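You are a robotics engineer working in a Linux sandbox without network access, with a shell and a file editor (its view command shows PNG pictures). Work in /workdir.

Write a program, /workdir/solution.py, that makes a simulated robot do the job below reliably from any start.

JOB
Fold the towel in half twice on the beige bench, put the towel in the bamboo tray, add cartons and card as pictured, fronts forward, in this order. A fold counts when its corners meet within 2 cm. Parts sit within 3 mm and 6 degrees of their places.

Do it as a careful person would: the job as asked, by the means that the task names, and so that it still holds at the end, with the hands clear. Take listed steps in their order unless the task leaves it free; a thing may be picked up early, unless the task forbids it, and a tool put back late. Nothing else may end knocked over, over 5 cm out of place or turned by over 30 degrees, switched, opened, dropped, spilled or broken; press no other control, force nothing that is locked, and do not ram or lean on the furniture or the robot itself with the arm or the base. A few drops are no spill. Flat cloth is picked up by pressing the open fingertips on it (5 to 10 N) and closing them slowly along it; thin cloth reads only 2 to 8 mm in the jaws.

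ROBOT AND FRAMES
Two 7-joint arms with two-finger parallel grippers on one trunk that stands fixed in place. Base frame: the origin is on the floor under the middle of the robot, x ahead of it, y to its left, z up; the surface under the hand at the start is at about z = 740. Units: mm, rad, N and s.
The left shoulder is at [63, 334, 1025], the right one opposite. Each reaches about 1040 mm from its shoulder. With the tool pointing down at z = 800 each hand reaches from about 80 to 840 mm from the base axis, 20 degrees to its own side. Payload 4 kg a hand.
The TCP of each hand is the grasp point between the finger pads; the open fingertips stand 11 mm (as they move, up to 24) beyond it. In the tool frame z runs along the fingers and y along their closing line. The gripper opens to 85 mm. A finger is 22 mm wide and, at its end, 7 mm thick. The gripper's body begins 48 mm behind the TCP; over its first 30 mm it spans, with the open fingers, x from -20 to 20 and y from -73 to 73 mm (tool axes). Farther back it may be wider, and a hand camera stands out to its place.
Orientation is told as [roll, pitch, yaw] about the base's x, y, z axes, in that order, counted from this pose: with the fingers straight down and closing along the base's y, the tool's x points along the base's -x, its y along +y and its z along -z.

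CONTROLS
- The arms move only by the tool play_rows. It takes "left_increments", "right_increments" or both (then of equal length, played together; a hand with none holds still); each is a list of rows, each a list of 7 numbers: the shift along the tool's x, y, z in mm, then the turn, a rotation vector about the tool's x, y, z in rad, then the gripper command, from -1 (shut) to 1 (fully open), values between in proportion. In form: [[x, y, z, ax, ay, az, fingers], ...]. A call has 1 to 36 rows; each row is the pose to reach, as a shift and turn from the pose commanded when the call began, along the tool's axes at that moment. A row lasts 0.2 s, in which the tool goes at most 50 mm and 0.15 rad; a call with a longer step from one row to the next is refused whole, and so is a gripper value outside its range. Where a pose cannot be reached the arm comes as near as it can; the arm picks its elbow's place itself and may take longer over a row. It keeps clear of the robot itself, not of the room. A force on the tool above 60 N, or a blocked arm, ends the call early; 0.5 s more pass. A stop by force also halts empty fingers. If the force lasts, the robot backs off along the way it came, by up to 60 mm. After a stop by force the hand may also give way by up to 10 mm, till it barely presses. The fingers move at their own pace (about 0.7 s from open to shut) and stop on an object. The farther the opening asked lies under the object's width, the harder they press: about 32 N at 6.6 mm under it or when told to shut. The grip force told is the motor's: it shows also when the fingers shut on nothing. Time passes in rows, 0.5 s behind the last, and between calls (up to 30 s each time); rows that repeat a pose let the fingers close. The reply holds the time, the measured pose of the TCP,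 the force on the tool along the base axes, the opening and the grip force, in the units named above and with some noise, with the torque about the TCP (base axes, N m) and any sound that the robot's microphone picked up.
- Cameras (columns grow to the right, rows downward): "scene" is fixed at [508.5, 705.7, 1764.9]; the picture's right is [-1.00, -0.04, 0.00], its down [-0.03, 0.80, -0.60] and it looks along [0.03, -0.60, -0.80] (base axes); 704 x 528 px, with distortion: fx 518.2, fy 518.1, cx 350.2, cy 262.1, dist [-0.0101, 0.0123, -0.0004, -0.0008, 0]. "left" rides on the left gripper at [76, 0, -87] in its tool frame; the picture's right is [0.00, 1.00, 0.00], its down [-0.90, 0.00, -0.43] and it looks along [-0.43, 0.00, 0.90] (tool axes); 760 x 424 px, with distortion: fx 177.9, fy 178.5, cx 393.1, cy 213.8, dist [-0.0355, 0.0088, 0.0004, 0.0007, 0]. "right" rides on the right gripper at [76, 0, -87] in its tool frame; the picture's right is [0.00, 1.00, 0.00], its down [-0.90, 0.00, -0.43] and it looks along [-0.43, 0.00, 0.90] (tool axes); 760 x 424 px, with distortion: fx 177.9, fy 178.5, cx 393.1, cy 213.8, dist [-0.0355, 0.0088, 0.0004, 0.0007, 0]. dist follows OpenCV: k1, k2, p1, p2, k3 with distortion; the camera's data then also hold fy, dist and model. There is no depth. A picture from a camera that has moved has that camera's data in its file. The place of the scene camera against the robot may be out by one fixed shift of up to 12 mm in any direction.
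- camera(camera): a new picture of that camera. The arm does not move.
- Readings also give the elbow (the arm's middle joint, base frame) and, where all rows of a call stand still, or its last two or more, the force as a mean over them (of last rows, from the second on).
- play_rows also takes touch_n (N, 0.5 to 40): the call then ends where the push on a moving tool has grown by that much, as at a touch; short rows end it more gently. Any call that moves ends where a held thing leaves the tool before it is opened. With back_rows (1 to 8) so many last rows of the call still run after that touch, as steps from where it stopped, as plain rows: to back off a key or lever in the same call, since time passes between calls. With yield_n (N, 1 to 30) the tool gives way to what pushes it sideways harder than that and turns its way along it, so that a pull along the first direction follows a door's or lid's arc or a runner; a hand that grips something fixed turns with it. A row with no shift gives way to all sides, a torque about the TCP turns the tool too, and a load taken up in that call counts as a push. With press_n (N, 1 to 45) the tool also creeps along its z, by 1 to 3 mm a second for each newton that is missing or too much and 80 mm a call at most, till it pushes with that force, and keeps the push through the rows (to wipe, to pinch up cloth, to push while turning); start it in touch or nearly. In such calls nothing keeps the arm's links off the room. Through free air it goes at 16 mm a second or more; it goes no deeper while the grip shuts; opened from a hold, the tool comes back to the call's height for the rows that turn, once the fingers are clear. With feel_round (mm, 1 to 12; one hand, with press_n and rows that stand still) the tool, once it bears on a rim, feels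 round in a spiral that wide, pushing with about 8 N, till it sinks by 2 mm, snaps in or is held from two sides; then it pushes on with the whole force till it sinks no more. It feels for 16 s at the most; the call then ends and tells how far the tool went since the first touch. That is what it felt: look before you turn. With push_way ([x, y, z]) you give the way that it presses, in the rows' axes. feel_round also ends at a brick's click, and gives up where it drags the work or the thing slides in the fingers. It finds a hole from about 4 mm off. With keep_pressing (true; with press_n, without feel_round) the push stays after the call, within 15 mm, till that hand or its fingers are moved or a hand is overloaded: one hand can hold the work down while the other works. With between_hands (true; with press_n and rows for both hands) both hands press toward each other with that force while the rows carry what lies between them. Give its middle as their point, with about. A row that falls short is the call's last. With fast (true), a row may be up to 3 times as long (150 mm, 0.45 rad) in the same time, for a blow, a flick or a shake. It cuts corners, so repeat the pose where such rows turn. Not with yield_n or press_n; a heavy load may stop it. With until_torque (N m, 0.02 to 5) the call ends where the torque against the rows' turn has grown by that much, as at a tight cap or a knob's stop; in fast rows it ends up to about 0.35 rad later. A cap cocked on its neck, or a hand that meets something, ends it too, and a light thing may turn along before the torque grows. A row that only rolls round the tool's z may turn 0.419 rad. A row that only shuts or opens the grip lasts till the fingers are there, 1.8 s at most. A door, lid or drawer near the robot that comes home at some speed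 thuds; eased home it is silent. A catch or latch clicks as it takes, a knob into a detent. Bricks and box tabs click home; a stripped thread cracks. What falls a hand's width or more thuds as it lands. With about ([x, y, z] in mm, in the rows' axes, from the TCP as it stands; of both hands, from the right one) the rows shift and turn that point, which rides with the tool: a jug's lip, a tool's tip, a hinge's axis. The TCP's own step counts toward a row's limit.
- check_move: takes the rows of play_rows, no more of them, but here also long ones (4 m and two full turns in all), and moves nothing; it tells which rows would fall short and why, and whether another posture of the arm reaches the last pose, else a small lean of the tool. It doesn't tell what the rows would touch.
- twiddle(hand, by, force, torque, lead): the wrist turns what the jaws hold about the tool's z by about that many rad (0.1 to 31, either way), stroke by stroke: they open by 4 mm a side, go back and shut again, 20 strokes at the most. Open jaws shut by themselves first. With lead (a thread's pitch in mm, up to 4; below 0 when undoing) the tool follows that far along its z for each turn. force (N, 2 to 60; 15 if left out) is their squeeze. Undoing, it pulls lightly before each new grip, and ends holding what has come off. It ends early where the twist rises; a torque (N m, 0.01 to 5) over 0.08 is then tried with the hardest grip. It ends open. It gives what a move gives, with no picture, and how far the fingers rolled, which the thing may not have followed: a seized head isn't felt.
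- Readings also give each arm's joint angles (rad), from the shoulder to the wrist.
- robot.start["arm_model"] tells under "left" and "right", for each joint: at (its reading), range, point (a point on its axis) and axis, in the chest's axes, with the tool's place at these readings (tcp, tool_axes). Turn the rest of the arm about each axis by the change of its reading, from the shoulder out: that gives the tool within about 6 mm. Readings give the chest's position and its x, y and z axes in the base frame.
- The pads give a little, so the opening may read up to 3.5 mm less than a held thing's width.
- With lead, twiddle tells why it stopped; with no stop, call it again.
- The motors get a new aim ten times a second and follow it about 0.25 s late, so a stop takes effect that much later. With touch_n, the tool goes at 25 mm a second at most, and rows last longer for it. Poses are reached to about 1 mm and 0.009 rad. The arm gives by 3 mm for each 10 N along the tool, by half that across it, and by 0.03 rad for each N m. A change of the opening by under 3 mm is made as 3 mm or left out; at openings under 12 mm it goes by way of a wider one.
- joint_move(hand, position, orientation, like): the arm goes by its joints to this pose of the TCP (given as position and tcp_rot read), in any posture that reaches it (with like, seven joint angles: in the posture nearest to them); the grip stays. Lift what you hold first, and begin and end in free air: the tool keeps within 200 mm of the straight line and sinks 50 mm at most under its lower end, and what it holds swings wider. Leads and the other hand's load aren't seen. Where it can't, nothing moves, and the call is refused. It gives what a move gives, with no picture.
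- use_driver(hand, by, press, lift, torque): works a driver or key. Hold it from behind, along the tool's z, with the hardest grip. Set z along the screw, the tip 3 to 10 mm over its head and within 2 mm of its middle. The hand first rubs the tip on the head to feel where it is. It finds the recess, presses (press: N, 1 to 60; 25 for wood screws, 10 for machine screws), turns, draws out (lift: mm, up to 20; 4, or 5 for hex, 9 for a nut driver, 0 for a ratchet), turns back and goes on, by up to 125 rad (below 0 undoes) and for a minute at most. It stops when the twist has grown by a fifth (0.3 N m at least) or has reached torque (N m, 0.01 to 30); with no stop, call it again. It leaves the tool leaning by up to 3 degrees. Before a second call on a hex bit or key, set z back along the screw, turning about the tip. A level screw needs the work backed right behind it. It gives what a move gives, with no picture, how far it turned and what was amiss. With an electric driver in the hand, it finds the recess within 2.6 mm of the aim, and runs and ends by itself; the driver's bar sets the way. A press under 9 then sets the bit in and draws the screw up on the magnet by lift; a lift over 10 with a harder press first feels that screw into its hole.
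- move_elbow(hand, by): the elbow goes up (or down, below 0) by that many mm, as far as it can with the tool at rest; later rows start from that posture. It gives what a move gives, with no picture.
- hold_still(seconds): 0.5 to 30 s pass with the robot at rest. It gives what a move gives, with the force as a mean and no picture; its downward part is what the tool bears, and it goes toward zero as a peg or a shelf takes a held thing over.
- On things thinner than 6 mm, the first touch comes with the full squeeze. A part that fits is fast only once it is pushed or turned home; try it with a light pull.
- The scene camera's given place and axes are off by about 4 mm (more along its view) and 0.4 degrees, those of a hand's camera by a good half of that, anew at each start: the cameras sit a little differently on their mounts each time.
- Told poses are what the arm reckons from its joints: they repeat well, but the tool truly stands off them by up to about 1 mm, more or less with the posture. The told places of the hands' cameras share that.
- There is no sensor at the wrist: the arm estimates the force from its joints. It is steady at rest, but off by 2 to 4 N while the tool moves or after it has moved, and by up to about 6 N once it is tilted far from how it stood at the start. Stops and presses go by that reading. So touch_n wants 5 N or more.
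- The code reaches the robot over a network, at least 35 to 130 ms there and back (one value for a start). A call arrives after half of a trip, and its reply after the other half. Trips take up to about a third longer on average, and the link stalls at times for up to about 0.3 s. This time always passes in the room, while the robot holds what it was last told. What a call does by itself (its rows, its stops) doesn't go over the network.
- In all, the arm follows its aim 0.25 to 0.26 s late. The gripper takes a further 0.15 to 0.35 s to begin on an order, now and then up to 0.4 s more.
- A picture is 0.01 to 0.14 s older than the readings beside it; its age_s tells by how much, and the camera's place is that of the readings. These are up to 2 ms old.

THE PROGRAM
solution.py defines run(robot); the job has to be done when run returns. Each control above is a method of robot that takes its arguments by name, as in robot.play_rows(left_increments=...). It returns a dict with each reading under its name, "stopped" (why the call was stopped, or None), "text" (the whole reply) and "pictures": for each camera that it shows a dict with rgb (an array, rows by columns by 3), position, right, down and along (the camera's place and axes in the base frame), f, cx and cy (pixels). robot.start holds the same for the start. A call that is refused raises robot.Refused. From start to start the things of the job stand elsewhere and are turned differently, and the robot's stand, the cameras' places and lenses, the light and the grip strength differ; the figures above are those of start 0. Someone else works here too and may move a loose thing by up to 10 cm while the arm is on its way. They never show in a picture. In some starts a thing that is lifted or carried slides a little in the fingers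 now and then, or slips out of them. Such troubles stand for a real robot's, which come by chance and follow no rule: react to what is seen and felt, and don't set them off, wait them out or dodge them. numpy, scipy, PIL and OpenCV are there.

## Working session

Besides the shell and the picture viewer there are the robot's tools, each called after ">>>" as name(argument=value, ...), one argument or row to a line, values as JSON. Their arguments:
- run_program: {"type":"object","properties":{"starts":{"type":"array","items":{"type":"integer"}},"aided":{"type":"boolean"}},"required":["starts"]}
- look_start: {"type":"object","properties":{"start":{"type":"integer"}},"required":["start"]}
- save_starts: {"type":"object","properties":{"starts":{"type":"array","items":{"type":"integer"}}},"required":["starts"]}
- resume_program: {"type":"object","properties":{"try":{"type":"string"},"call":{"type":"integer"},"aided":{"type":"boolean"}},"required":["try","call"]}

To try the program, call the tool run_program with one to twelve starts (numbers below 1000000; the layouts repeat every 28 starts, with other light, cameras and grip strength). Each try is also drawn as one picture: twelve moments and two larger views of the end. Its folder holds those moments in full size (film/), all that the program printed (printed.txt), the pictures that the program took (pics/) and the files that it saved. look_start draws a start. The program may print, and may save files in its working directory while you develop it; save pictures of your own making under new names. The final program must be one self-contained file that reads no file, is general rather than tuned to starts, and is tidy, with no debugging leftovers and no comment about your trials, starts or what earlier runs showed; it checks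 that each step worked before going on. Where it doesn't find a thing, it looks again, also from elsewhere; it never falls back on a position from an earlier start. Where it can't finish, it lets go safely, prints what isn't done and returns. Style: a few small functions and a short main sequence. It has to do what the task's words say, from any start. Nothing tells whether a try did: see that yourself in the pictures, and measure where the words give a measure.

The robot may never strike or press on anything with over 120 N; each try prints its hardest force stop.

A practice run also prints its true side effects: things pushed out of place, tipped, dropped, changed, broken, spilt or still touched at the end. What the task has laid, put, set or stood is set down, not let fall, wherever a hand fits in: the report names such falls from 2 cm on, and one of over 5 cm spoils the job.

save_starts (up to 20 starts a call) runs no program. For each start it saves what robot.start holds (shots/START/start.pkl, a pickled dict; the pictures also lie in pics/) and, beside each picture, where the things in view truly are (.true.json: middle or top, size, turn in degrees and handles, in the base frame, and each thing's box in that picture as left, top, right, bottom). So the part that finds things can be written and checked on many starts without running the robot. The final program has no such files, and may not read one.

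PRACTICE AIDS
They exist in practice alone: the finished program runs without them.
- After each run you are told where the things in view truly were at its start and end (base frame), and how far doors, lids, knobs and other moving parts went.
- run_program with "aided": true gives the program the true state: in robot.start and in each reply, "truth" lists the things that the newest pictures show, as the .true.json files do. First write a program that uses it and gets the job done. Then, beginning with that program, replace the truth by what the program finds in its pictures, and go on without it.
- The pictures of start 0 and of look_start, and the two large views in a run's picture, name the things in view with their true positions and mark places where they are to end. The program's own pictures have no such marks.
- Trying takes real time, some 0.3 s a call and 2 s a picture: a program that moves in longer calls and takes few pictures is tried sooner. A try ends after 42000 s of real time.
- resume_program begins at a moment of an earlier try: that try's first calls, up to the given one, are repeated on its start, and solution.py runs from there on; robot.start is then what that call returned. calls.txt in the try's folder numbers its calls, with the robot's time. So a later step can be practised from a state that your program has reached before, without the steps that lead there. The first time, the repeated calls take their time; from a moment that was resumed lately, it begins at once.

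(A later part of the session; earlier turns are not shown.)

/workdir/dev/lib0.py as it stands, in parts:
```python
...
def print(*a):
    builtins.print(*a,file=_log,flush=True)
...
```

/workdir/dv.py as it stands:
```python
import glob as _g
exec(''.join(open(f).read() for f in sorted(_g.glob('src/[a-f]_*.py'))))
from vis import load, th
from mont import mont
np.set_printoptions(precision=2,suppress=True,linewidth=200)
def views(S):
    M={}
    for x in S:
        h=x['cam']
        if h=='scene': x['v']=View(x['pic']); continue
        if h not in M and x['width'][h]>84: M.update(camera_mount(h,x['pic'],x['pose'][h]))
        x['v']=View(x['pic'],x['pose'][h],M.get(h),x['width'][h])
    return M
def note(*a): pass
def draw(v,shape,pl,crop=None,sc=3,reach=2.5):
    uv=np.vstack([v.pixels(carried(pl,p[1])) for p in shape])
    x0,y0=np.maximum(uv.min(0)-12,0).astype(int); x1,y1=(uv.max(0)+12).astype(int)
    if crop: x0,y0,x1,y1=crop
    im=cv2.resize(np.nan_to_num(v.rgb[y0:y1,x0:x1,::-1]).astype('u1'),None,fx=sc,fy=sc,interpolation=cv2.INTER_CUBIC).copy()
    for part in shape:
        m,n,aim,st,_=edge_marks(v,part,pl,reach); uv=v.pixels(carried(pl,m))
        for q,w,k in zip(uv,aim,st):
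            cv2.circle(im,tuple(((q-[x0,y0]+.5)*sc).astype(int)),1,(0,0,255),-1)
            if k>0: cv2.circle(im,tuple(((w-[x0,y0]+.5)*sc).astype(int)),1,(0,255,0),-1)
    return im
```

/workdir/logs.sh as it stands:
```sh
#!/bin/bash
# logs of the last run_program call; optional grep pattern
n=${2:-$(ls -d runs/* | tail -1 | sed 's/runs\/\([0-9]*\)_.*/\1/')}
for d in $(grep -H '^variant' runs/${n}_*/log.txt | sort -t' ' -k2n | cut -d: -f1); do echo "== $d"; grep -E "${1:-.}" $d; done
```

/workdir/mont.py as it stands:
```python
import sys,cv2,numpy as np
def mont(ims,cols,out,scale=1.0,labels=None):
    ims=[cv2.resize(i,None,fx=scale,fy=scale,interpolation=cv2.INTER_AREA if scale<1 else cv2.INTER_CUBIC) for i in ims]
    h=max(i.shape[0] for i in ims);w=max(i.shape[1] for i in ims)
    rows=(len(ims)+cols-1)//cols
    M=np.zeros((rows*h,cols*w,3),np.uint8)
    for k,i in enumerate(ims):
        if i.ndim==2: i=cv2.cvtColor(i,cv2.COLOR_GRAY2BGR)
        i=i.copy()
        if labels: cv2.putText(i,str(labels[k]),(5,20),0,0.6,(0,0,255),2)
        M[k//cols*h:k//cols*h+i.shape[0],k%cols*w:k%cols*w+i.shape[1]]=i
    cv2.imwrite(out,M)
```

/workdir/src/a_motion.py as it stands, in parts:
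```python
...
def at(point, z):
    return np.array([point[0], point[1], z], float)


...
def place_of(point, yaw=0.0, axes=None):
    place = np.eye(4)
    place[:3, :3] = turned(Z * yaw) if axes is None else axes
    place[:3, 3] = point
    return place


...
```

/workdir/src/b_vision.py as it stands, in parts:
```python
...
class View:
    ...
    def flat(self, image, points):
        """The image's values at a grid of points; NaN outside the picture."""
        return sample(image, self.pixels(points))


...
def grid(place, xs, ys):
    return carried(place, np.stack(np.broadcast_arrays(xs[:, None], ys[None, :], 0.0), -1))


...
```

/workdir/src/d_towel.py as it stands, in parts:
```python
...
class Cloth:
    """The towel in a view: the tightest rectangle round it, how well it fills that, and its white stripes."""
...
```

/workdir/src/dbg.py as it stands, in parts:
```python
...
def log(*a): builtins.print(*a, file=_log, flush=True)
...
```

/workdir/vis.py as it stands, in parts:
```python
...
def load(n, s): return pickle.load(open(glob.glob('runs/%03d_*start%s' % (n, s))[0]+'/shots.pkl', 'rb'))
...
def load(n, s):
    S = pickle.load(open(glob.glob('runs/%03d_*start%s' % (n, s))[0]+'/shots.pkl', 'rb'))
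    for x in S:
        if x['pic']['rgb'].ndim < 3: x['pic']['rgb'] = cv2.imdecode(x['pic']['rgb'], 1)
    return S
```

>>> run_program(
  starts=[14,15,0,1,3,4,5,6,7,8,9,10],
  aided=true,
)

```text
start 14: the program crashed; ended at 89 s after 51 calls; force stops 0; side effects: face towel is still touched; picture: runs/020_start14/film.png
truly, at the start (base frame, mm): towel middle [747.0, 225.0, 743.0], its own corners [[573.0, 363.0, 745.0], [608.0, 51.0, 743.0], [923.0, 89.0, 743.0], [887.0, 399.0, 743.0]], 100% lying open; beige bench top [865.0, 70.0, 740.0], turned -90.0 degrees; bamboo tray top [623.0, -152.0, 745.0], turned -90.0 degrees; price card middle [521.0, -297.0, 776.0], turned -176.0 degrees; small cream carton middle [690.0, -330.0, 785.0], turned 152.0 degrees; large wash carton middle [504.0, -381.0, 807.0], turned 176.0 degrees; price card rest middle [521.0, -297.0, 751.0], turned -176.0 degrees; bamboo tray middle [644.0, -152.0, 755.0], turned -90.0 degrees
truly, at the end (base frame, mm): towel middle [586.0, 240.0, 746.0], its own corners [[655.0, 400.0, 743.0], [657.0, 81.0, 743.0], [662.0, 80.0, 749.0], [663.0, 398.0, 748.0]], 51% lying open; beige bench top [865.0, 70.0, 740.0], turned -90.0 degrees; bamboo tray top [623.0, -152.0, 745.0], turned -90.0 degrees; price card middle [521.0, -297.0, 776.0], turned -176.0 degrees; small cream carton middle [690.0, -330.0, 785.0], turned 152.0 degrees; large wash carton middle [504.0, -381.0, 807.0], turned 176.0 degrees; price card rest middle [521.0, -297.0, 751.0], turned -176.0 degrees; bamboo tray middle [644.0, -152.0, 755.0], turned -90.0 degrees
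Traceback (most recent call last):
  File "solution.py", line 902, in run
    scoop_trial(a,c.place,c.size[1]-4,PARS[(V*4+(k+V//4)%4)%16],k)
    ~~~~~~~~~~~^^^^^^^^^^^^^^^^^^^^^^^^^^^^^^^^^^^^^^^^^^^^^^^^^^^
  File "solution.py", line 884, in scoop_trial
    pressing(a,{'left':[p,changed(p,opening=g)]+[changed(p,opening=g)]*(g==0)},F)
                                                ~~~~~~~~~~~~~~~~~~~~~~^^~~~~~
TypeError: can't multiply sequence by non-int of type 'numpy.bool'

start 15: the program crashed; ended at 61 s after 29 calls; force stops 0; side effects: none; picture: runs/020_start15/film.png
truly, at the start (base frame, mm): towel middle [677.0, 185.0, 743.0], its own corners [[532.0, 354.0, 745.0], [508.0, 41.0, 743.0], [825.0, 18.0, 743.0], [847.0, 330.0, 743.0]], 100% lying open; beige bench top [865.0, 20.0, 740.0], turned -90.0 degrees; bamboo tray top [623.0, -202.0, 745.0], turned -90.0 degrees; price card middle [544.0, -380.0, 776.0], turned -177.0 degrees; small cream carton middle [765.0, -378.0, 785.0], turned -124.0 degrees; large wash carton middle [665.0, -380.0, 807.0], turned -45.0 degrees; bamboo tray middle [644.0, -202.0, 755.0], turned -90.0 degrees
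truly, at the end (base frame, mm): towel middle [592.0, 240.0, 746.0], its own corners [[662.0, 405.0, 743.0], [674.0, 86.0, 743.0], [650.0, 75.0, 749.0], [669.0, 392.0, 748.0]], 53% lying open; beige bench top [865.0, 20.0, 740.0], turned -90.0 degrees; bamboo tray top [623.0, -202.0, 745.0], turned -90.0 degrees; price card middle [544.0, -380.0, 776.0], turned -177.0 degrees; small cream carton middle [765.0, -378.0, 785.0], turned -124.0 degrees; large wash carton middle [665.0, -380.0, 807.0], turned -45.0 degrees; price card rest middle [544.0, -380.0, 751.0], turned -177.0 degrees; bamboo tray middle [644.0, -202.0, 755.0], turned -90.0 degrees
Traceback (most recent call last):
  File "solution.py", line 902, in run
    scoop_trial(a,c.place,c.size[1]-4,PARS[(V*4+(k+V//4)%4)%16],k)
    ~~~~~~~~~~~^^^^^^^^^^^^^^^^^^^^^^^^^^^^^^^^^^^^^^^^^^^^^^^^^^^
  File "solution.py", line 884, in scoop_trial
    pressing(a,{'left':[p,changed(p,opening=g)]+[changed(p,opening=g)]*(g==0)},F)
                                                ~~~~~~~~~~~~~~~~~~~~~~^^~~~~~
TypeError: can't multiply sequence by non-int of type 'numpy.bool'

start 0: the program crashed; ended at 60 s after 26 calls; force stops 0; side effects: face towel is still touched; picture: runs/020_start0/film.png
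truly, at the start (base frame, mm): towel middle [617.0, 112.0, 743.0], its own corners [[423.0, 222.0, 745.0], [506.0, -81.0, 743.0], [812.0, 5.0, 743.0], [728.0, 306.0, 743.0]], 100% lying open; beige bench top [815.0, -30.0, 740.0], turned -90.0 degrees; bamboo tray top [573.0, -252.0, 745.0], turned -90.0 degrees; price card middle [474.0, -442.0, 776.0], turned 169.0 degrees; small cream carton middle [756.0, -421.0, 785.0], turned 124.0 degrees; large wash carton middle [592.0, -397.0, 807.0], turned -86.0 degrees; price card rest middle [474.0, -442.0, 751.0], turned 169.0 degrees; bamboo tray middle [594.0, -252.0, 755.0], turned -90.0 degrees
truly, at the end (base frame, mm): towel middle [538.0, 194.0, 746.0], its own corners [[614.0, 357.0, 743.0], [612.0, 39.0, 743.0], [595.0, 26.0, 748.0], [621.0, 344.0, 748.0]], 52% lying open; beige bench top [815.0, -30.0, 740.0], turned -90.0 degrees; bamboo tray top [573.0, -252.0, 745.0], turned -90.0 degrees; price card middle [474.0, -442.0, 776.0], turned 169.0 degrees; small cream carton middle [756.0, -421.0, 785.0], turned 124.0 degrees; large wash carton middle [592.0, -397.0, 807.0], turned -86.0 degrees; price card rest middle [474.0, -442.0, 751.0], turned 169.0 degrees; bamboo tray middle [594.0, -252.0, 755.0], turned -90.0 degrees
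Traceback (most recent call last):
  File "solution.py", line 902, in run
    scoop_trial(a,c.place,c.size[1]-4,PARS[(V*4+(k+V//4)%4)%16],k)
    ~~~~~~~~~~~^^^^^^^^^^^^^^^^^^^^^^^^^^^^^^^^^^^^^^^^^^^^^^^^^^^
  File "solution.py", line 884, in scoop_trial
    pressing(a,{'left':[p,changed(p,opening=g)]+[changed(p,opening=g)]*(g==0)},F)
                                                ~~~~~~~~~~~~~~~~~~~~~~^^~~~~~
TypeError: can't multiply sequence by non-int of type 'numpy.bool'

start 1: the program crashed; ended at 62 s after 27 calls; force stops 0; side effects: face towel is still touched; picture: runs/020_start1/film.png
truly, at the start (base frame, mm): towel middle [524.0, 121.0, 743.0], its own corners [[333.0, 235.0, 745.0], [408.0, -69.0, 743.0], [716.0, 8.0, 743.0], [640.0, 312.0, 743.0]], 100% lying open; beige bench top [715.0, -30.0, 740.0], turned -90.0 degrees; bamboo tray top [473.0, -252.0, 745.0], turned -90.0 degrees; price card middle [403.0, -424.0, 776.0], turned 172.0 degrees; small cream carton middle [722.0, -379.0, 785.0], turned 31.0 degrees; large wash carton middle [497.0, -431.0, 807.0], turned 138.0 degrees; price card rest middle [403.0, -424.0, 751.0], turned 172.0 degrees; header card middle [715.0, -689.0, 841.0], turned 0.0 degrees; bamboo tray middle [494.0, -252.0, 755.0], turned -90.0 degrees; lane divider middle [715.0, -730.0, 798.0], turned 0.0 degrees; card rest middle [715.0, -710.0, 755.0], turned 0.0 degrees; new bud box middle [630.0, -835.0, 778.0], turned -86.0 degrees
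truly, at the end (base frame, mm): towel middle [446.0, 172.0, 746.0], its own corners [[517.0, 332.0, 743.0], [517.0, 13.0, 743.0], [520.0, 13.0, 749.0], [522.0, 331.0, 748.0]], 51% lying open; beige bench top [715.0, -30.0, 740.0], turned -90.0 degrees; bamboo tray top [473.0, -252.0, 745.0], turned -90.0 degrees; price card middle [403.0, -424.0, 776.0], turned 172.0 degrees; small cream carton middle [722.0, -379.0, 785.0], turned 31.0 degrees; large wash carton middle [497.0, -431.0, 807.0], turned 138.0 degrees; price card rest middle [403.0, -424.0, 751.0], turned 172.0 degrees; bamboo tray middle [494.0, -252.0, 755.0], turned -90.0 degrees
Traceback (most recent call last):
  File "solution.py", line 902, in run
    scoop_trial(a,c.place,c.size[1]-4,PARS[(V*4+(k+V//4)%4)%16],k)
    ~~~~~~~~~~~^^^^^^^^^^^^^^^^^^^^^^^^^^^^^^^^^^^^^^^^^^^^^^^^^^^
  File "solution.py", line 884, in scoop_trial
    pressing(a,{'left':[p,changed(p,opening=g)]+[changed(p,opening=g)]*(g==0)},F)
                                                ~~~~~~~~~~~~~~~~~~~~~~^^~~~~~
TypeError: can't multiply sequence by non-int of type 'numpy.bool'

start 3: the program crashed; ended at 64 s after 28 calls; force stops 0; side effects: none; picture: runs/020_start3/film.png
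truly, at the start (base frame, mm): towel middle [526.0, 126.0, 743.0], its own corners [[338.0, 245.0, 745.0], [405.0, -61.0, 743.0], [715.0, 9.0, 743.0], [647.0, 314.0, 743.0]], 100% lying open; beige bench top [715.0, -30.0, 740.0], turned -90.0 degrees; bamboo tray top [473.0, -252.0, 745.0], turned -90.0 degrees; price card middle [388.0, -424.0, 776.0], turned 162.0 degrees; small cream carton middle [663.0, -411.0, 785.0], turned 87.0 degrees; large wash carton middle [511.0, -423.0, 807.0], turned 144.0 degrees; price card rest middle [388.0, -424.0, 751.0], turned 162.0 degrees; bamboo tray middle [494.0, -252.0, 755.0], turned -90.0 degrees; header card middle [715.0, -689.0, 841.0], turned 0.0 degrees
truly, at the end (base frame, mm): towel middle [440.0, 172.0, 746.0], its own corners [[513.0, 333.0, 743.0], [516.0, 16.0, 743.0], [505.0, 7.0, 749.0], [521.0, 325.0, 748.0]], 52% lying open; beige bench top [715.0, -30.0, 740.0], turned -90.0 degrees; bamboo tray top [473.0, -252.0, 745.0], turned -90.0 degrees; price card middle [388.0, -424.0, 776.0], turned 162.0 degrees; small cream carton middle [663.0, -411.0, 785.0], turned 87.0 degrees; large wash carton middle [511.0, -423.0, 807.0], turned 144.0 degrees; price card rest middle [388.0, -424.0, 751.0], turned 162.0 degrees; bamboo tray middle [494.0, -252.0, 755.0], turned -90.0 degrees
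Traceback (most recent call last):
  File "solution.py", line 902, in run
    scoop_trial(a,c.place,c.size[1]-4,PARS[(V*4+(k+V//4)%4)%16],k)
    ~~~~~~~~~~~^^^^^^^^^^^^^^^^^^^^^^^^^^^^^^^^^^^^^^^^^^^^^^^^^^^
  File "solution.py", line 884, in scoop_trial
    pressing(a,{'left':[p,changed(p,opening=g)]+[changed(p,opening=g)]*(g==0)},F)
                                                ~~~~~~~~~~~~~~~~~~~~~~^^~~~~~
TypeError: can't multiply sequence by non-int of type 'numpy.bool'

start 4: the program crashed; ended at 56 s after 27 calls; force stops 0; side effects: face towel is still touched; picture: runs/020_start4/film.png
truly, at the start (base frame, mm): towel middle [578.0, 143.0, 743.0], its own corners [[384.0, 252.0, 745.0], [468.0, -51.0, 743.0], [772.0, 36.0, 747.0], [688.0, 337.0, 743.0]], 100% lying open; beige bench top [715.0, 20.0, 740.0], turned -90.0 degrees; bamboo tray top [473.0, -202.0, 745.0], turned -90.0 degrees; price card middle [404.0, -374.0, 776.0], turned -147.0 degrees; small cream carton middle [732.0, -422.0, 785.0], turned -94.0 degrees; large wash carton middle [579.0, -371.0, 807.0], turned -95.0 degrees; new bud box middle [630.0, -785.0, 778.0], turned -86.0 degrees; bamboo tray middle [494.0, -202.0, 755.0], turned -90.0 degrees; header card middle [715.0, -639.0, 841.0], turned 0.0 degrees; price card rest middle [404.0, -374.0, 751.0], turned -147.0 degrees
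truly, at the end (base frame, mm): towel middle [445.0, 173.0, 746.0], its own corners [[516.0, 332.0, 743.0], [515.0, 12.0, 743.0], [520.0, 14.0, 750.0], [524.0, 331.0, 748.0]], 52% lying open; beige bench top [715.0, 20.0, 740.0], turned -90.0 degrees; bamboo tray top [473.0, -202.0, 745.0], turned -90.0 degrees; price card middle [404.0, -374.0, 776.0], turned -147.0 degrees; small cream carton middle [732.0, -422.0, 785.0], turned -94.0 degrees; large wash carton middle [579.0, -371.0, 807.0], turned -95.0 degrees; price card rest middle [404.0, -374.0, 751.0], turned -147.0 degrees; bamboo tray middle [494.0, -202.0, 755.0], turned -90.0 degrees
Traceback (most recent call last):
  File "solution.py", line 902, in run
    scoop_trial(a,c.place,c.size[1]-4,PARS[(V*4+(k+V//4)%4)%16],k)
    ~~~~~~~~~~~^^^^^^^^^^^^^^^^^^^^^^^^^^^^^^^^^^^^^^^^^^^^^^^^^^^
  File "solution.py", line 884, in scoop_trial
    pressing(a,{'left':[p,changed(p,opening=g)]+[changed(p,opening=g)]*(g==0)},F)
                                                ~~~~~~~~~~~~~~~~~~~~~~^^~~~~~
TypeError: can't multiply sequence by non-int of type 'numpy.bool'

start 5: the program crashed; ended at 62 s after 29 calls; force stops 0; side effects: face towel is still touched; picture: runs/020_start5/film.png
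truly, at the start (base frame, mm): towel middle [650.0, 209.0, 743.0], its own corners [[480.0, 353.0, 745.0], [505.0, 40.0, 743.0], [822.0, 67.0, 743.0], [795.0, 379.0, 743.0]], 100% lying open; beige bench top [865.0, 20.0, 740.0], turned -90.0 degrees; bamboo tray top [623.0, -202.0, 745.0], turned -90.0 degrees; price card middle [555.0, -375.0, 776.0], turned 157.0 degrees; small cream carton middle [759.0, -373.0, 785.0], turned 21.0 degrees; large wash carton middle [654.0, -386.0, 807.0], turned -5.0 degrees
truly, at the end (base frame, mm): towel middle [589.0, 239.0, 746.0], its own corners [[663.0, 398.0, 743.0], [659.0, 79.0, 743.0], [662.0, 79.0, 749.0], [668.0, 397.0, 748.0]], 52% lying open; beige bench top [865.0, 20.0, 740.0], turned -90.0 degrees; bamboo tray top [623.0, -202.0, 745.0], turned -90.0 degrees; price card middle [555.0, -375.0, 776.0], turned 157.0 degrees; small cream carton middle [759.0, -373.0, 785.0], turned 21.0 degrees; large wash carton middle [654.0, -386.0, 807.0], turned -5.0 degrees; price card rest middle [555.0, -375.0, 751.0], turned 157.0 degrees; bamboo tray middle [644.0, -202.0, 755.0], turned -90.0 degrees
Traceback (most recent call last):
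  File "solution.py", line 902, in run
    scoop_trial(a,c.place,c.size[1]-4,PARS[(V*4+(k+V//4)%4)%16],k)
    ~~~~~~~~~~~^^^^^^^^^^^^^^^^^^^^^^^^^^^^^^^^^^^^^^^^^^^^^^^^^^^
  File "solution.py", line 884, in scoop_trial
    pressing(a,{'left':[p,changed(p,opening=g)]+[changed(p,opening=g)]*(g==0)},F)
                                                ~~~~~~~~~~~~~~~~~~~~~~^^~~~~~
TypeError: can't multiply sequence by non-int of type 'numpy.bool'

start 6: the program crashed; ended at 65 s after 27 calls; force stops 0; side effects: none; picture: runs/020_start6/film.png
truly, at the start (base frame, mm): towel middle [623.0, 165.0, 743.0], its own corners [[454.0, 309.0, 745.0], [478.0, -4.0, 743.0], [795.0, 23.0, 743.0], [768.0, 334.0, 743.0]], 100% lying open; beige bench top [765.0, 20.0, 740.0], turned -90.0 degrees; bamboo tray top [523.0, -202.0, 745.0], turned -90.0 degrees; price card middle [552.0, -389.0, 776.0], turned 165.0 degrees; small cream carton middle [698.0, -367.0, 785.0], turned -73.0 degrees; large wash carton middle [422.0, -434.0, 807.0], turned -178.0 degrees; price card rest middle [552.0, -389.0, 751.0], turned 165.0 degrees; bamboo tray middle [544.0, -202.0, 755.0], turned -90.0 degrees; header card middle [765.0, -639.0, 841.0], turned 0.0 degrees
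truly, at the end (base frame, mm): towel middle [493.0, 172.0, 746.0], its own corners [[563.0, 332.0, 743.0], [564.0, 13.0, 743.0], [568.0, 13.0, 749.0], [570.0, 331.0, 748.0]], 51% lying open; beige bench top [765.0, 20.0, 740.0], turned -90.0 degrees; bamboo tray top [523.0, -202.0, 745.0], turned -90.0 degrees; price card middle [552.0, -389.0, 776.0], turned 165.0 degrees; small cream carton middle [698.0, -367.0, 785.0], turned -73.0 degrees; large wash carton middle [422.0, -434.0, 807.0], turned -178.0 degrees; bamboo tray middle [544.0, -202.0, 755.0], turned -90.0 degrees; price card rest middle [552.0, -389.0, 751.0], turned 165.0 degrees; leaflet middle [925.0, -77.0, 873.0], turned -94.0 degrees
Traceback (most recent call last):
  File "solution.py", line 902, in run
    scoop_trial(a,c.place,c.size[1]-4,PARS[(V*4+(k+V//4)%4)%16],k)
    ~~~~~~~~~~~^^^^^^^^^^^^^^^^^^^^^^^^^^^^^^^^^^^^^^^^^^^^^^^^^^^
  File "solution.py", line 884, in scoop_trial
    pressing(a,{'left':[p,changed(p,opening=g)]+[changed(p,opening=g)]*(g==0)},F)
                                                ~~~~~~~~~~~~~~~~~~~~~~^^~~~~~
TypeError: can't multiply sequence by non-int of type 'numpy.bool'

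start 7: the program crashed; ended at 65 s after 29 calls; force stops 0; side effects: face towel is still touched; picture: runs/020_start7/film.png
truly, at the start (base frame, mm): towel middle [504.0, 204.0, 743.0], its own corners [[318.0, 326.0, 745.0], [381.0, 18.0, 743.0], [692.0, 84.0, 743.0], [627.0, 390.0, 743.0]], 100% lying open; beige bench top [665.0, 20.0, 740.0], turned -90.0 degrees; bamboo tray top [423.0, -202.0, 745.0], turned -90.0 degrees; price card middle [328.0, -382.0, 776.0], turned -167.0 degrees; small cream carton middle [472.0, -424.0, 785.0], turned -136.0 degrees; large wash carton middle [609.0, -399.0, 807.0], turned -103.0 degrees; new bud box middle [580.0, -785.0, 778.0], turned -86.0 degrees; bamboo tray middle [444.0, -202.0, 755.0], turned -90.0 degrees; leaflet middle [865.0, -66.0, 873.0], turned -78.0 degrees; header card middle [665.0, -639.0, 841.0], turned 0.0 degrees
truly, at the end (base frame, mm): towel middle [437.0, 170.0, 746.0], its own corners [[512.0, 331.0, 743.0], [510.0, 14.0, 744.0], [496.0, 3.0, 749.0], [521.0, 321.0, 747.0]], 53% lying open; beige bench top [665.0, 20.0, 740.0], turned -90.0 degrees; bamboo tray top [423.0, -202.0, 745.0], turned -90.0 degrees; price card middle [328.0, -382.0, 776.0], turned -167.0 degrees; small cream carton middle [472.0, -424.0, 785.0], turned -136.0 degrees; large wash carton middle [609.0, -399.0, 807.0], turned -103.0 degrees; price card rest middle [328.0, -382.0, 751.0], turned -167.0 degrees; bamboo tray middle [444.0, -202.0, 755.0], turned -90.0 degrees; leaflet middle [865.0, -66.0, 873.0], turned -78.0 degrees
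Traceback (most recent call last):
  File "solution.py", line 902, in run
    scoop_trial(a,c.place,c.size[1]-4,PARS[(V*4+(k+V//4)%4)%16],k)
    ~~~~~~~~~~~^^^^^^^^^^^^^^^^^^^^^^^^^^^^^^^^^^^^^^^^^^^^^^^^^^^
  File "solution.py", line 884, in scoop_trial
    pressing(a,{'left':[p,changed(p,opening=g)]+[changed(p,opening=g)]*(g==0)},F)
                                                ~~~~~~~~~~~~~~~~~~~~~~^^~~~~~
TypeError: can't multiply sequence by non-int of type 'numpy.bool'

start 8: the program crashed; ended at 62 s after 29 calls; force stops 0; side effects: face towel is still touched; picture: runs/020_start8/film.png
truly, at the start (base frame, mm): towel middle [609.0, 125.0, 743.0], its own corners [[422.0, 245.0, 745.0], [487.0, -62.0, 743.0], [798.0, 7.0, 743.0], [731.0, 312.0, 743.0]], 100% lying open; beige bench top [765.0, -30.0, 740.0], turned -90.0 degrees; bamboo tray top [523.0, -252.0, 745.0], turned -90.0 degrees; price card middle [487.0, -408.0, 776.0], turned 180.0 degrees; small cream carton middle [753.0, -345.0, 785.0], turned -110.0 degrees; large wash carton middle [617.0, -409.0, 807.0], turned -164.0 degrees; price card rest middle [487.0, -408.0, 751.0], turned 180.0 degrees; bamboo tray middle [544.0, -252.0, 755.0], turned -90.0 degrees; header card middle [765.0, -689.0, 841.0], turned 0.0 degrees
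truly, at the end (base frame, mm): towel middle [488.0, 169.0, 746.0], its own corners [[565.0, 328.0, 743.0], [560.0, 11.0, 743.0], [552.0, 5.0, 749.0], [571.0, 324.0, 748.0]], 51% lying open; beige bench top [765.0, -30.0, 740.0], turned -90.0 degrees; bamboo tray top [523.0, -252.0, 745.0], turned -90.0 degrees; price card middle [487.0, -408.0, 776.0], turned 180.0 degrees; small cream carton middle [753.0, -345.0, 785.0], turned -110.0 degrees; large wash carton middle [617.0, -409.0, 807.0], turned -164.0 degrees; price card rest middle [487.0, -408.0, 751.0], turned 180.0 degrees; bamboo tray middle [544.0, -252.0, 755.0], turned -90.0 degrees
Traceback (most recent call last):
  File "solution.py", line 902, in run
    scoop_trial(a,c.place,c.size[1]-4,PARS[(V*4+(k+V//4)%4)%16],k)
    ~~~~~~~~~~~^^^^^^^^^^^^^^^^^^^^^^^^^^^^^^^^^^^^^^^^^^^^^^^^^^^
  File "solution.py", line 884, in scoop_trial
    pressing(a,{'left':[p,changed(p,opening=g)]+[changed(p,opening=g)]*(g==0)},F)
                                                ~~~~~~~~~~~~~~~~~~~~~~^^~~~~~
TypeError: can't multiply sequence by non-int of type 'numpy.bool'

start 9: the program crashed; ended at 63 s after 28 calls; force stops 0; side effects: face towel is still touched; picture: runs/020_start9/film.png
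truly, at the start (base frame, mm): towel middle [494.0, 117.0, 743.0], its own corners [[324.0, 260.0, 745.0], [350.0, -53.0, 743.0], [667.0, -24.0, 743.0], [638.0, 288.0, 743.0]], 100% lying open; beige bench top [665.0, -80.0, 740.0], turned -90.0 degrees; bamboo tray top [423.0, -302.0, 745.0], turned -90.0 degrees; price card middle [330.0, -455.0, 776.0], turned -166.0 degrees; small cream carton middle [513.0, -485.0, 785.0], turned -134.0 degrees; large wash carton middle [638.0, -426.0, 807.0], turned 122.0 degrees; price card rest middle [330.0, -455.0, 751.0], turned -166.0 degrees; bamboo tray middle [444.0, -302.0, 755.0], turned -90.0 degrees; header card middle [665.0, -739.0, 841.0], turned 0.0 degrees; lane divider middle [665.0, -780.0, 798.0], turned 0.0 degrees; card rest middle [665.0, -760.0, 755.0], turned 0.0 degrees
truly, at the end (base frame, mm): towel middle [445.0, 174.0, 746.0], its own corners [[514.0, 334.0, 743.0], [515.0, 15.0, 743.0], [523.0, 14.0, 749.0], [522.0, 333.0, 748.0]], 53% lying open; beige bench top [665.0, -80.0, 740.0], turned -90.0 degrees; bamboo tray top [423.0, -302.0, 745.0], turned -90.0 degrees; price card middle [330.0, -455.0, 776.0], turned -166.0 degrees; small cream carton middle [513.0, -485.0, 785.0], turned -134.0 degrees; large wash carton middle [638.0, -426.0, 807.0], turned 122.0 degrees; price card rest middle [330.0, -455.0, 751.0], turned -166.0 degrees; bamboo tray middle [444.0, -302.0, 755.0], turned -90.0 degrees; leaflet middle [852.0, -135.0, 873.0], turned -105.0 degrees
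Traceback (most recent call last):
  File "solution.py", line 902, in run
    scoop_trial(a,c.place,c.size[1]-4,PARS[(V*4+(k+V//4)%4)%16],k)
    ~~~~~~~~~~~^^^^^^^^^^^^^^^^^^^^^^^^^^^^^^^^^^^^^^^^^^^^^^^^^^^
  File "solution.py", line 884, in scoop_trial
    pressing(a,{'left':[p,changed(p,opening=g)]+[changed(p,opening=g)]*(g==0)},F)
                                                ~~~~~~~~~~~~~~~~~~~~~~^^~~~~~
TypeError: can't multiply sequence by non-int of type 'numpy.bool'

start 10: the program crashed; ended at 55 s after 26 calls; force stops 0; side effects: towel tray is still touched; picture: runs/020_start10/film.png
truly, at the start (base frame, mm): towel middle [507.0, 238.0, 743.0], its own corners [[329.0, 371.0, 745.0], [373.0, 60.0, 743.0], [687.0, 107.0, 743.0], [641.0, 416.0, 743.0]], 100% lying open; beige bench top [665.0, 120.0, 740.0], turned -90.0 degrees; bamboo tray top [423.0, -102.0, 745.0], turned -90.0 degrees; price card middle [335.0, -291.0, 776.0], turned 174.0 degrees; small cream carton middle [667.0, -275.0, 785.0], turned 3.0 degrees; large wash carton middle [585.0, -337.0, 807.0], turned 108.0 degrees; bamboo tray middle [444.0, -102.0, 755.0], turned -90.0 degrees; price card rest middle [335.0, -291.0, 751.0], turned 174.0 degrees; header card middle [665.0, -539.0, 841.0], turned 0.0 degrees; leaflet middle [868.0, -73.0, 873.0], turned -83.0 degrees
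truly, at the end (base frame, mm): towel middle [442.0, 203.0, 746.0], its own corners [[511.0, 365.0, 743.0], [517.0, 47.0, 743.0], [511.0, 40.0, 749.0], [521.0, 358.0, 747.0]], 51% lying open; beige bench top [665.0, 120.0, 740.0], turned -90.0 degrees; bamboo tray top [423.0, -104.0, 745.0], turned -90.0 degrees; price card middle [335.0, -291.0, 776.0], turned 174.0 degrees; small cream carton middle [667.0, -275.0, 785.0], turned 3.0 degrees; large wash carton middle [585.0, -337.0, 807.0], turned 108.0 degrees; bamboo tray middle [444.0, -104.0, 755.0], turned -90.0 degrees; price card rest middle [335.0, -291.0, 751.0], turned 174.0 degrees; header card middle [665.0, -539.0, 841.0], turned 0.0 degrees; leaflet middle [868.0, -73.0, 873.0], turned -83.0 degrees
Traceback (most recent call last):
  File "solution.py", line 902, in run
    scoop_trial(a,c.place,c.size[1]-4,PARS[(V*4+(k+V//4)%4)%16],k)
    ~~~~~~~~~~~^^^^^^^^^^^^^^^^^^^^^^^^^^^^^^^^^^^^^^^^^^^^^^^^^^^
  File "solution.py", line 884, in scoop_trial
    pressing(a,{'left':[p,changed(p,opening=g)]+[changed(p,opening=g)]*(g==0)},F)
                                                ~~~~~~~~~~~~~~~~~~~~~~^^~~~~~
TypeError: can't multiply sequence by non-int of type 'numpy.bool'
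```

```bash
cd /workdir && cat > t_s.py <<'EOF'
exec(open('dv.py').read())
import sys,glob,re
run=int(sys.argv[1]); ims=[];lab=[]
ds=sorted(glob.glob('runs/%03d_*/log.txt'%run),key=lambda f:int(re.search(r'variant (\d+)',open(f).read()).group(1)))
for f in ds:
    s=int(re.search(r'start(\d+)',f).group(1)); S=load(run,s); views(S)
    i=[i for i,x in enumerate(S) if 'fold_once' in x['tag']][-1]
    x=[x for x in S[i+1:] if 'find_towel' in x['tag']][0]
    v=x['v']; c=Cloth(v,8)
    pts=grid(place_of(at(c.place[:3,3],748)),np.arange(110,-110,-1.),np.arange(190,-190,-1.))
    im=np.nan_to_num(v.flat(v.rgb,pts))[...,::-1]
    ims.append(np.clip(im*1.15,0,255).astype('u1')); lab.append('%d'%s)
mont(ims,4,'v/m.png',1,lab)
EOF
python3 t_s.py 20; ./logs.sh 'GAP1' 20 | paste - - ; grep -A12 'seen' runs/020_start15/log.txt | cut -c1-330;  grep -A12 'seen' runs/020_start5/log.txt | cut -c1-330
```

```text
# seen [680.1 185.9] -3.8 0.68
  [25] l [692,316,774,86,-22,1] e=[-0.3,0.1,0.7,-0.4,0.2,-0.0] F=[0.4,0.2,0.0] w=32.4 ff=0.1 q7=1.8 q3=-0.3 | r [676,55,774,-94,22,-1] e=[1.3,-1.0,0.6,-0.1,-0.1,-0.0] F=[0.5,0.5,-0.5] w=32.4 ff=0.1 q7=0.9 q3=-0.8 []  
  [26] l [693,315,769,86,-22,1] e=[1.5,-0.2,-5.3,-0.0,-0.1,-0.2] F=[-0.9,2.4,6.9] w=32.4 ff=0.8 q7=1.8 q3=-0.3 | r [676,56,769,-94,22,-2] e=[0.7,0.7,-5.1,-0.0,0.2,-0.2] F=[-1.0,1.5,6.5] w=32.9 ff=0.2 q7=0.9 q3=-0.8 ['press_n', 'push_way']  
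  [34] l [693,315,770,86,-22,1] e=[0.3,-0.3,0.8,0.0,-0.3,0.0] F=[-0.3,0.9,7.7] w=5.2 ff=4.0 q7=1.8 q3=-0.3 | r [678,56,770,-94,22,-2] e=[1.3,0.3,0.7,0.3,0.1,0.0] F=[-1.1,1.5,7.0] w=3.1 ff=22.1 q7=0.9 q3=-0.8 ['press_n', 'push_way']  
  [36] l [807,373,932,85,-23,-26] e=[-1.0,-0.2,-4.7,0.1,0.1,0.5] F=[-1.0,1.0,-0.4] w=4.8 ff=2.7 q7=2.0 q3=-0.4 | r [805,112,932,-85,23,-26] e=[-2.5,-0.1,-4.7,-0.1,-0.2,0.2] F=[-1.2,2.6,-0.5] w=2.9 ff=21.4 q7=1.0 q3=-0.7 []  
  [42] l [516,373,780,88,-22,-10] e=[-0.0,-0.6,-1.6,0.1,-0.1,-0.4] F=[0.2,2.2,1.2] w=4.8 ff=3.1 q7=2.1 q3=-0.5 | r [518,112,781,-88,22,-10] e=[2.0,-0.4,-0.3,-0.2,0.1,-0.2] F=[-1.0,1.1,0.6] w=2.9 ff=21.6 q7=0.4 q3=-0.6 []  
  [45] l [492,373,796,90,-22,0] e=[1.0,0.3,-0.2,0.2,0.4,-0.2] F=[0.0,0.5,-0.4] w=29.5 ff=0.0 q7=2.0 q3=-0.4 | r [490,112,796,-90,22,0] e=[-1.1,-0.3,-0.1,0.2,-0.2,0.1] F=[0.9,0.8,0.0] w=29.5 ff=0.1 q7=0.5 q3=-0.7 []  
  [46] l [492,374,916,90,-22,0] e=[0.0,0.5,0.7,-0.3,-0.2,0.2] F=[0.7,0.3,1.3] w=29.5 ff=0.1 q7=1.9 q3=-0.4 | r [490,112,915,-90,22,0] e=[0.5,-0.1,-0.2,0.1,0.0,-0.1] F=[0.4,-0.4,0.9] w=29.5 ff=0.0 q7=0.6 q3=-0.9 []  
  [49] r [438,-294,933,-90,35,0] e=[-1.7,-0.2,-1.7,-0.2,0.3,-0.1] F=[1.1,1.9,1.5] w=85.2 ff=0.1 q7=1.3 q3=-1.4 | l [492,373,915,90,-22,0] e=[0.2,-0.5,-0.5,-0.0,-0.1,0.1] F=[0.0,1.9,1.4] w=29.5 ff=0.1 q7=1.9 q3=-0.4 []  
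  [51] l [560,340,920,90,-22,0] e=[0.3,-0.1,-0.5,0.4,0.1,0.1] F=[0.1,0.5,1.1] w=85.2 ff=0.0 q7=1.8 q3=-0.4 []  
  pic 6 left view:find_towel
  [52] l [590,352,951,90,-22,0] e=[-0.2,0.8,0.9,-0.2,-0.2,-0.1] F=[-0.2,2.0,0.3] w=85.2 ff=0.0 q7=1.8 q3=-0.4 []  
  pic 7 left view:find_towel
# seen [649.9 208.1] 4.7 0.76
  [26] l [643,338,773,95,-22,-2] e=[0.6,-0.0,-0.4,-0.1,0.1,-0.1] F=[0.9,-0.9,-2.4] w=31.7 ff=0.1 q7=2.0 q3=-0.0 | r [662,80,772,-85,22,2] e=[-1.2,1.5,-1.0,0.1,-0.1,0.0] F=[1.3,-0.6,0.2] w=32.3 ff=0.1 q7=1.2 q3=-0.4 []  
  [27] l [644,338,768,95,-22,-2] e=[1.2,0.1,-4.9,-0.1,0.0,-0.2] F=[-2.4,-0.1,7.9] w=32.0 ff=0.9 q7=2.0 q3=-0.0 | r [663,80,768,-85,22,2] e=[0.5,0.2,-3.9,-0.0,0.1,-0.2] F=[0.5,-1.9,6.3] w=32.3 ff=0.7 q7=1.2 q3=-0.4 ['press_n', 'push_way']  
  [34] l [644,337,769,95,-22,-3] e=[0.3,-0.5,0.7,0.1,0.0,-0.4] F=[-1.7,-2.2,6.2] w=5.3 ff=6.2 q7=2.0 q3=-0.1 | r [663,81,769,-85,22,1] e=[0.3,0.1,0.6,0.1,0.1,-0.2] F=[0.4,-0.4,7.4] w=5.0 ff=8.6 q7=1.2 q3=-0.4 ['press_n', 'push_way']  
  [37] l [808,374,929,85,-23,-26] e=[-0.1,1.1,-7.6,0.1,-0.0,0.6] F=[0.4,-2.8,-1.8] w=4.3 ff=4.5 q7=2.1 q3=-0.1 | r [807,113,928,-84,23,-26] e=[-0.4,0.9,-8.5,0.3,-0.3,0.5] F=[0.4,1.0,0.0] w=4.3 ff=7.7 q7=1.1 q3=-0.3 []  
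  [42] l [516,373,781,88,-22,-10] e=[0.3,-0.5,-0.3,-0.1,-0.1,-0.1] F=[0.5,-1.6,-1.8] w=4.3 ff=5.1 q7=2.4 q3=-0.2 | r [516,112,784,-89,22,-10] e=[0.9,0.4,2.5,-0.5,0.2,-0.2] F=[2.1,0.6,1.2] w=4.3 ff=7.8 q7=0.8 q3=-0.3 []  
  [46] l [491,373,796,90,-22,0] e=[0.1,0.4,-0.1,0.1,-0.0,-0.0] F=[-0.5,-2.2,-0.2] w=30.4 ff=0.1 q7=2.2 q3=-0.1 | r [491,113,795,-90,22,0] e=[0.1,0.5,-1.5,0.1,0.1,0.0] F=[0.8,-0.8,0.3] w=30.4 ff=0.0 q7=0.9 q3=-0.4 []  
  [48] l [491,373,915,90,-22,0] e=[0.1,-0.2,0.2,0.0,0.1,-0.1] F=[-0.4,-1.4,-1.0] w=30.4 ff=0.1 q7=2.1 q3=-0.1 | r [490,112,915,-90,22,0] e=[-0.9,-0.8,0.4,0.0,-0.1,0.1] F=[0.9,-0.2,-0.9] w=30.4 ff=0.0 q7=0.8 q3=-0.5 []  
  [51] r [442,-293,934,-90,35,0] e=[2.1,0.9,-0.8,-0.1,0.2,-0.2] F=[0.7,1.2,-0.5] w=84.8 ff=0.1 q7=1.8 q3=-0.9 | l [491,373,915,90,-22,0] e=[-0.6,0.0,-0.6,0.0,-0.1,0.1] F=[0.1,-1.0,-0.8] w=30.4 ff=0.1 q7=2.1 q3=-0.1 []  
  [52] l [561,340,921,90,-22,0] e=[0.6,-0.6,0.4,-0.3,-0.0,0.1] F=[0.2,-1.6,-2.5] w=84.8 ff=0.0 q7=2.0 q3=-0.1 []  
  pic 6 left view:find_towel
  [54] l [589,354,949,90,-22,0] e=[-0.7,0.4,-0.8,0.3,-0.0,-0.1] F=[-0.3,-1.5,-1.8] w=84.8 ff=0.1 q7=1.9 q3=-0.1 []  
  pic 7 left view:find_towelgrep: runs/20_*/log.txt: No such file or directory
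```

View /workdir/v/m.png

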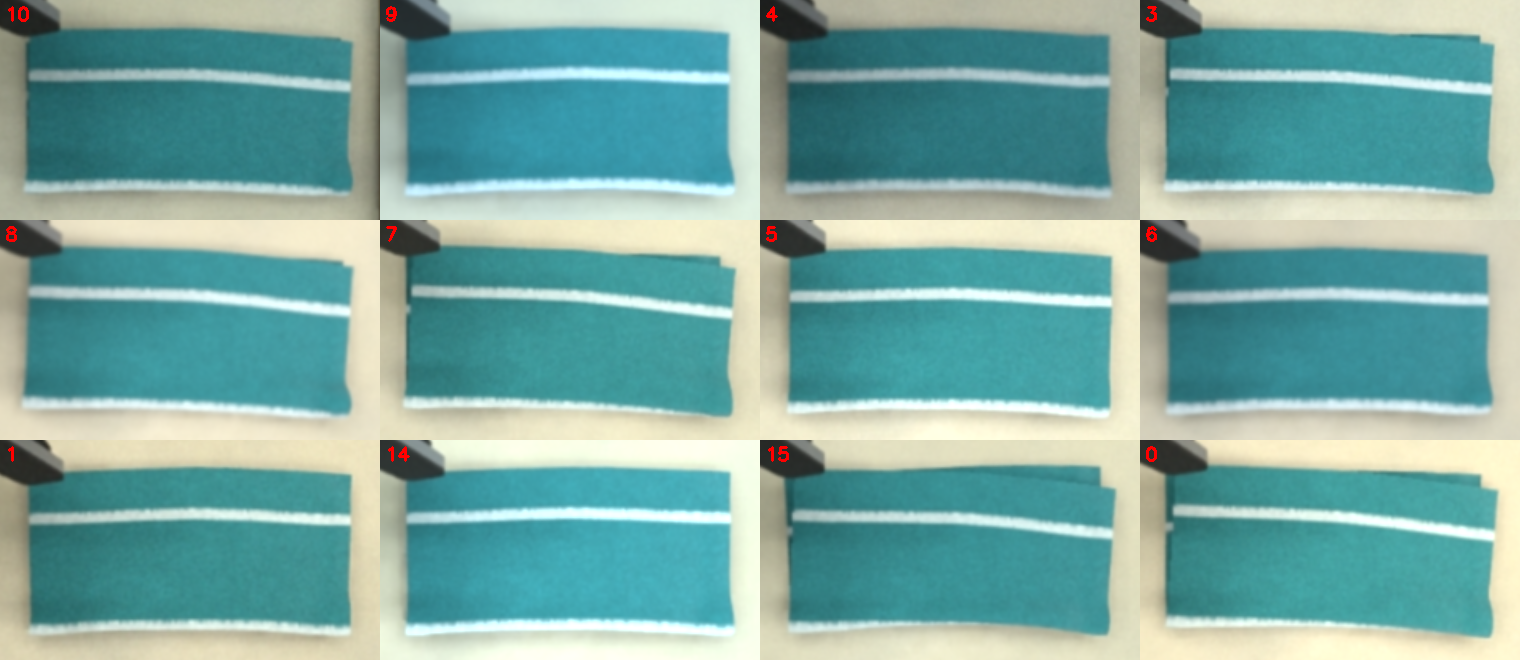

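```bash
cd /workdir && cat > t_e.py <<'EOF'
import sys,glob,re,numpy as np
run=sys.argv[1]
for f in sorted(glob.glob('runs/%s_*/log.txt'%run)):
    L=open(f).read().split('\n'); i=[k for k,l in enumerate(L) if l.startswith('# seen')][-1]
    g=[l for l in L if l.startswith('GAP1')][0]
    rows=[l for l in L[i+1:i+9] if ' | ' in l]
    k=[k for k,l in enumerate(rows) if 'press_n' in l][-1]
    def wf(l): return ' '.join('%s/%s'%m for m in re.findall(r'w=([\d.]+) ff=([\d.]+)',l))
    def ez(l): return ' '.join(m for m in re.findall(r'e=\[([^,]*,[^,]*,[^,]*)',l))
    print(f.split('/')[1][9:].ljust(4),g[16:62].ljust(46),'|',wf(rows[k]),'|',wf(rows[k+2]),'|',ez(rows[k+2]),'|', ez(rows[k+3]))
EOF
python3 t_e.py 020; python3 t_e.py 019
```

```text
0    right [-17, -13, 5] left [7, -13, 5] at [614,  | 5.2/6.9 4.8/8.8 | 4.4/5.0 4.0/6.2 | -0.5,1.5,0.9 0.4,1.0,1.2 | 0.1,0.2,-0.3 -0.6,0.3,-0.7
1    right [4, -1, 7] left [4, -1, 5] at [517, 332, | 4.4/9.7 4.4/6.1 | 4.0/8.7 4.4/5.2 | 1.3,-1.7,-0.1 -0.2,-0.4,-0.3 | -0.8,0.3,0.1 -0.3,0.2,0.4
10   right [-6, -7, 6] left [10, -7, 4] at [511, 36 | 4.9/5.9 6.8/8.2 | 4.3/5.4 3.6/40.6 | -0.4,1.3,0.6 -0.3,0.8,0.2 | 0.4,-0.1,0.7 -0.5,0.2,0.5
14   right [5, -1, 6] left [8, -2, 5] at [655, 400, | 4.8/5.0 3.6/23.5 | 4.4/4.2 3.6/24.0 | 1.1,1.0,-0.5 0.6,0.1,0.3 | -0.4,-0.2,-0.7 -0.2,-0.7,-0.5
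15   right [-24, -11, 6] left [7, -13, 5] at [662,  | 5.2/4.0 3.1/22.1 | 4.8/3.1 2.9/21.6 | -0.0,-0.6,-1.6 2.0,-0.4,-0.3 | 1.0,0.3,-0.2 -1.1,-0.3,-0.1
3    right [-11, -9, 6] left [8, -8, 5] at [513, 33 | 4.3/8.2 4.9/7.2 | 4.3/7.4 4.3/6.0 | -0.5,0.7,-0.2 -0.8,0.0,-0.1 | -0.1,0.6,-0.1 0.7,-0.5,0.3
4    right [5, 2, 7] left [7, 0, 5] at [516, 332, 7 | 4.9/5.3 4.9/6.1 | 4.9/4.2 4.3/4.9 | 1.0,1.0,-0.7 0.3,-0.9,-0.3 | -0.9,0.3,-0.4 0.0,0.2,0.6
5    right [3, 0, 6] left [5, -1, 5] at [662, 401,  | 5.3/6.2 5.0/8.6 | 4.3/5.1 4.3/7.8 | 0.3,-0.5,-0.3 0.9,0.4,2.5 | 0.1,0.4,-0.1 0.1,0.5,-1.5
6    right [4, 0, 6] left [7, -1, 5] at [563, 332,  | 5.5/4.5 5.5/3.7 | 4.8/3.1 5.1/3.1 | -0.5,-0.5,0.3 0.1,1.0,-0.3 | 0.1,0.5,-0.8 0.6,0.2,0.0
7    right [-14, -11, 5] left [9, -10, 4] at [512,  | 4.4/8.8 4.0/27.4 | 4.0/7.8 3.5/27.8 | 0.7,-0.2,-1.4 0.8,-1.5,-0.7 | -0.3,1.1,0.0 0.0,0.2,0.1
8    right [-7, -6, 6] left [6, -4, 5] at [564, 330 | 5.2/4.4 4.8/5.5 | 4.8/3.8 4.4/4.5 | 0.6,0.4,-0.5 -1.0,-0.7,0.6 | -0.0,-0.3,0.2 0.2,-0.5,0.5
9    right [8, -1, 6] left [7, -1, 5] at [514, 335, | 4.8/6.8 5.2/4.8 | 4.4/5.0 4.8/3.2 | -0.3,1.6,-0.4 0.3,0.3,-0.2 | 0.2,-0.3,-0.3 -0.1,0.5,-0.6
0    right [-14, -8, 6] left [7, -8, 5] at [616, 35 | 4.8/3.2 4.8/8.1 | 2.8/32.4 4.4/5.6 | 0.5,0.9,-1.3 0.3,1.3,-0.3 | 0.2,0.3,-0.1 -0.2,-0.4,-1.1
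1    right [-6, -7, 6] left [7, -7, 5] at [516, 334 | 5.2/4.7 4.4/5.9 | 3.2/42.8 4.4/5.3 | 1.0,0.3,-0.7 0.4,0.2,-0.2 | -1.0,0.1,-0.6 -0.3,-0.6,-0.4Traceback (most recent call last):
  File "/workdir/t_e.py", line 4, in <module>
    L=open(f).read().split('\n'); i=[k for k,l in enumerate(L) if l.startswith('# seen')][-1]
                                    ~~~~~~~~~~~~~~~~~~~~~~~~~~~~~~~~~~~~~~~~~~~~~~~~~~~~~^^^^
IndexError: list index out of range
```

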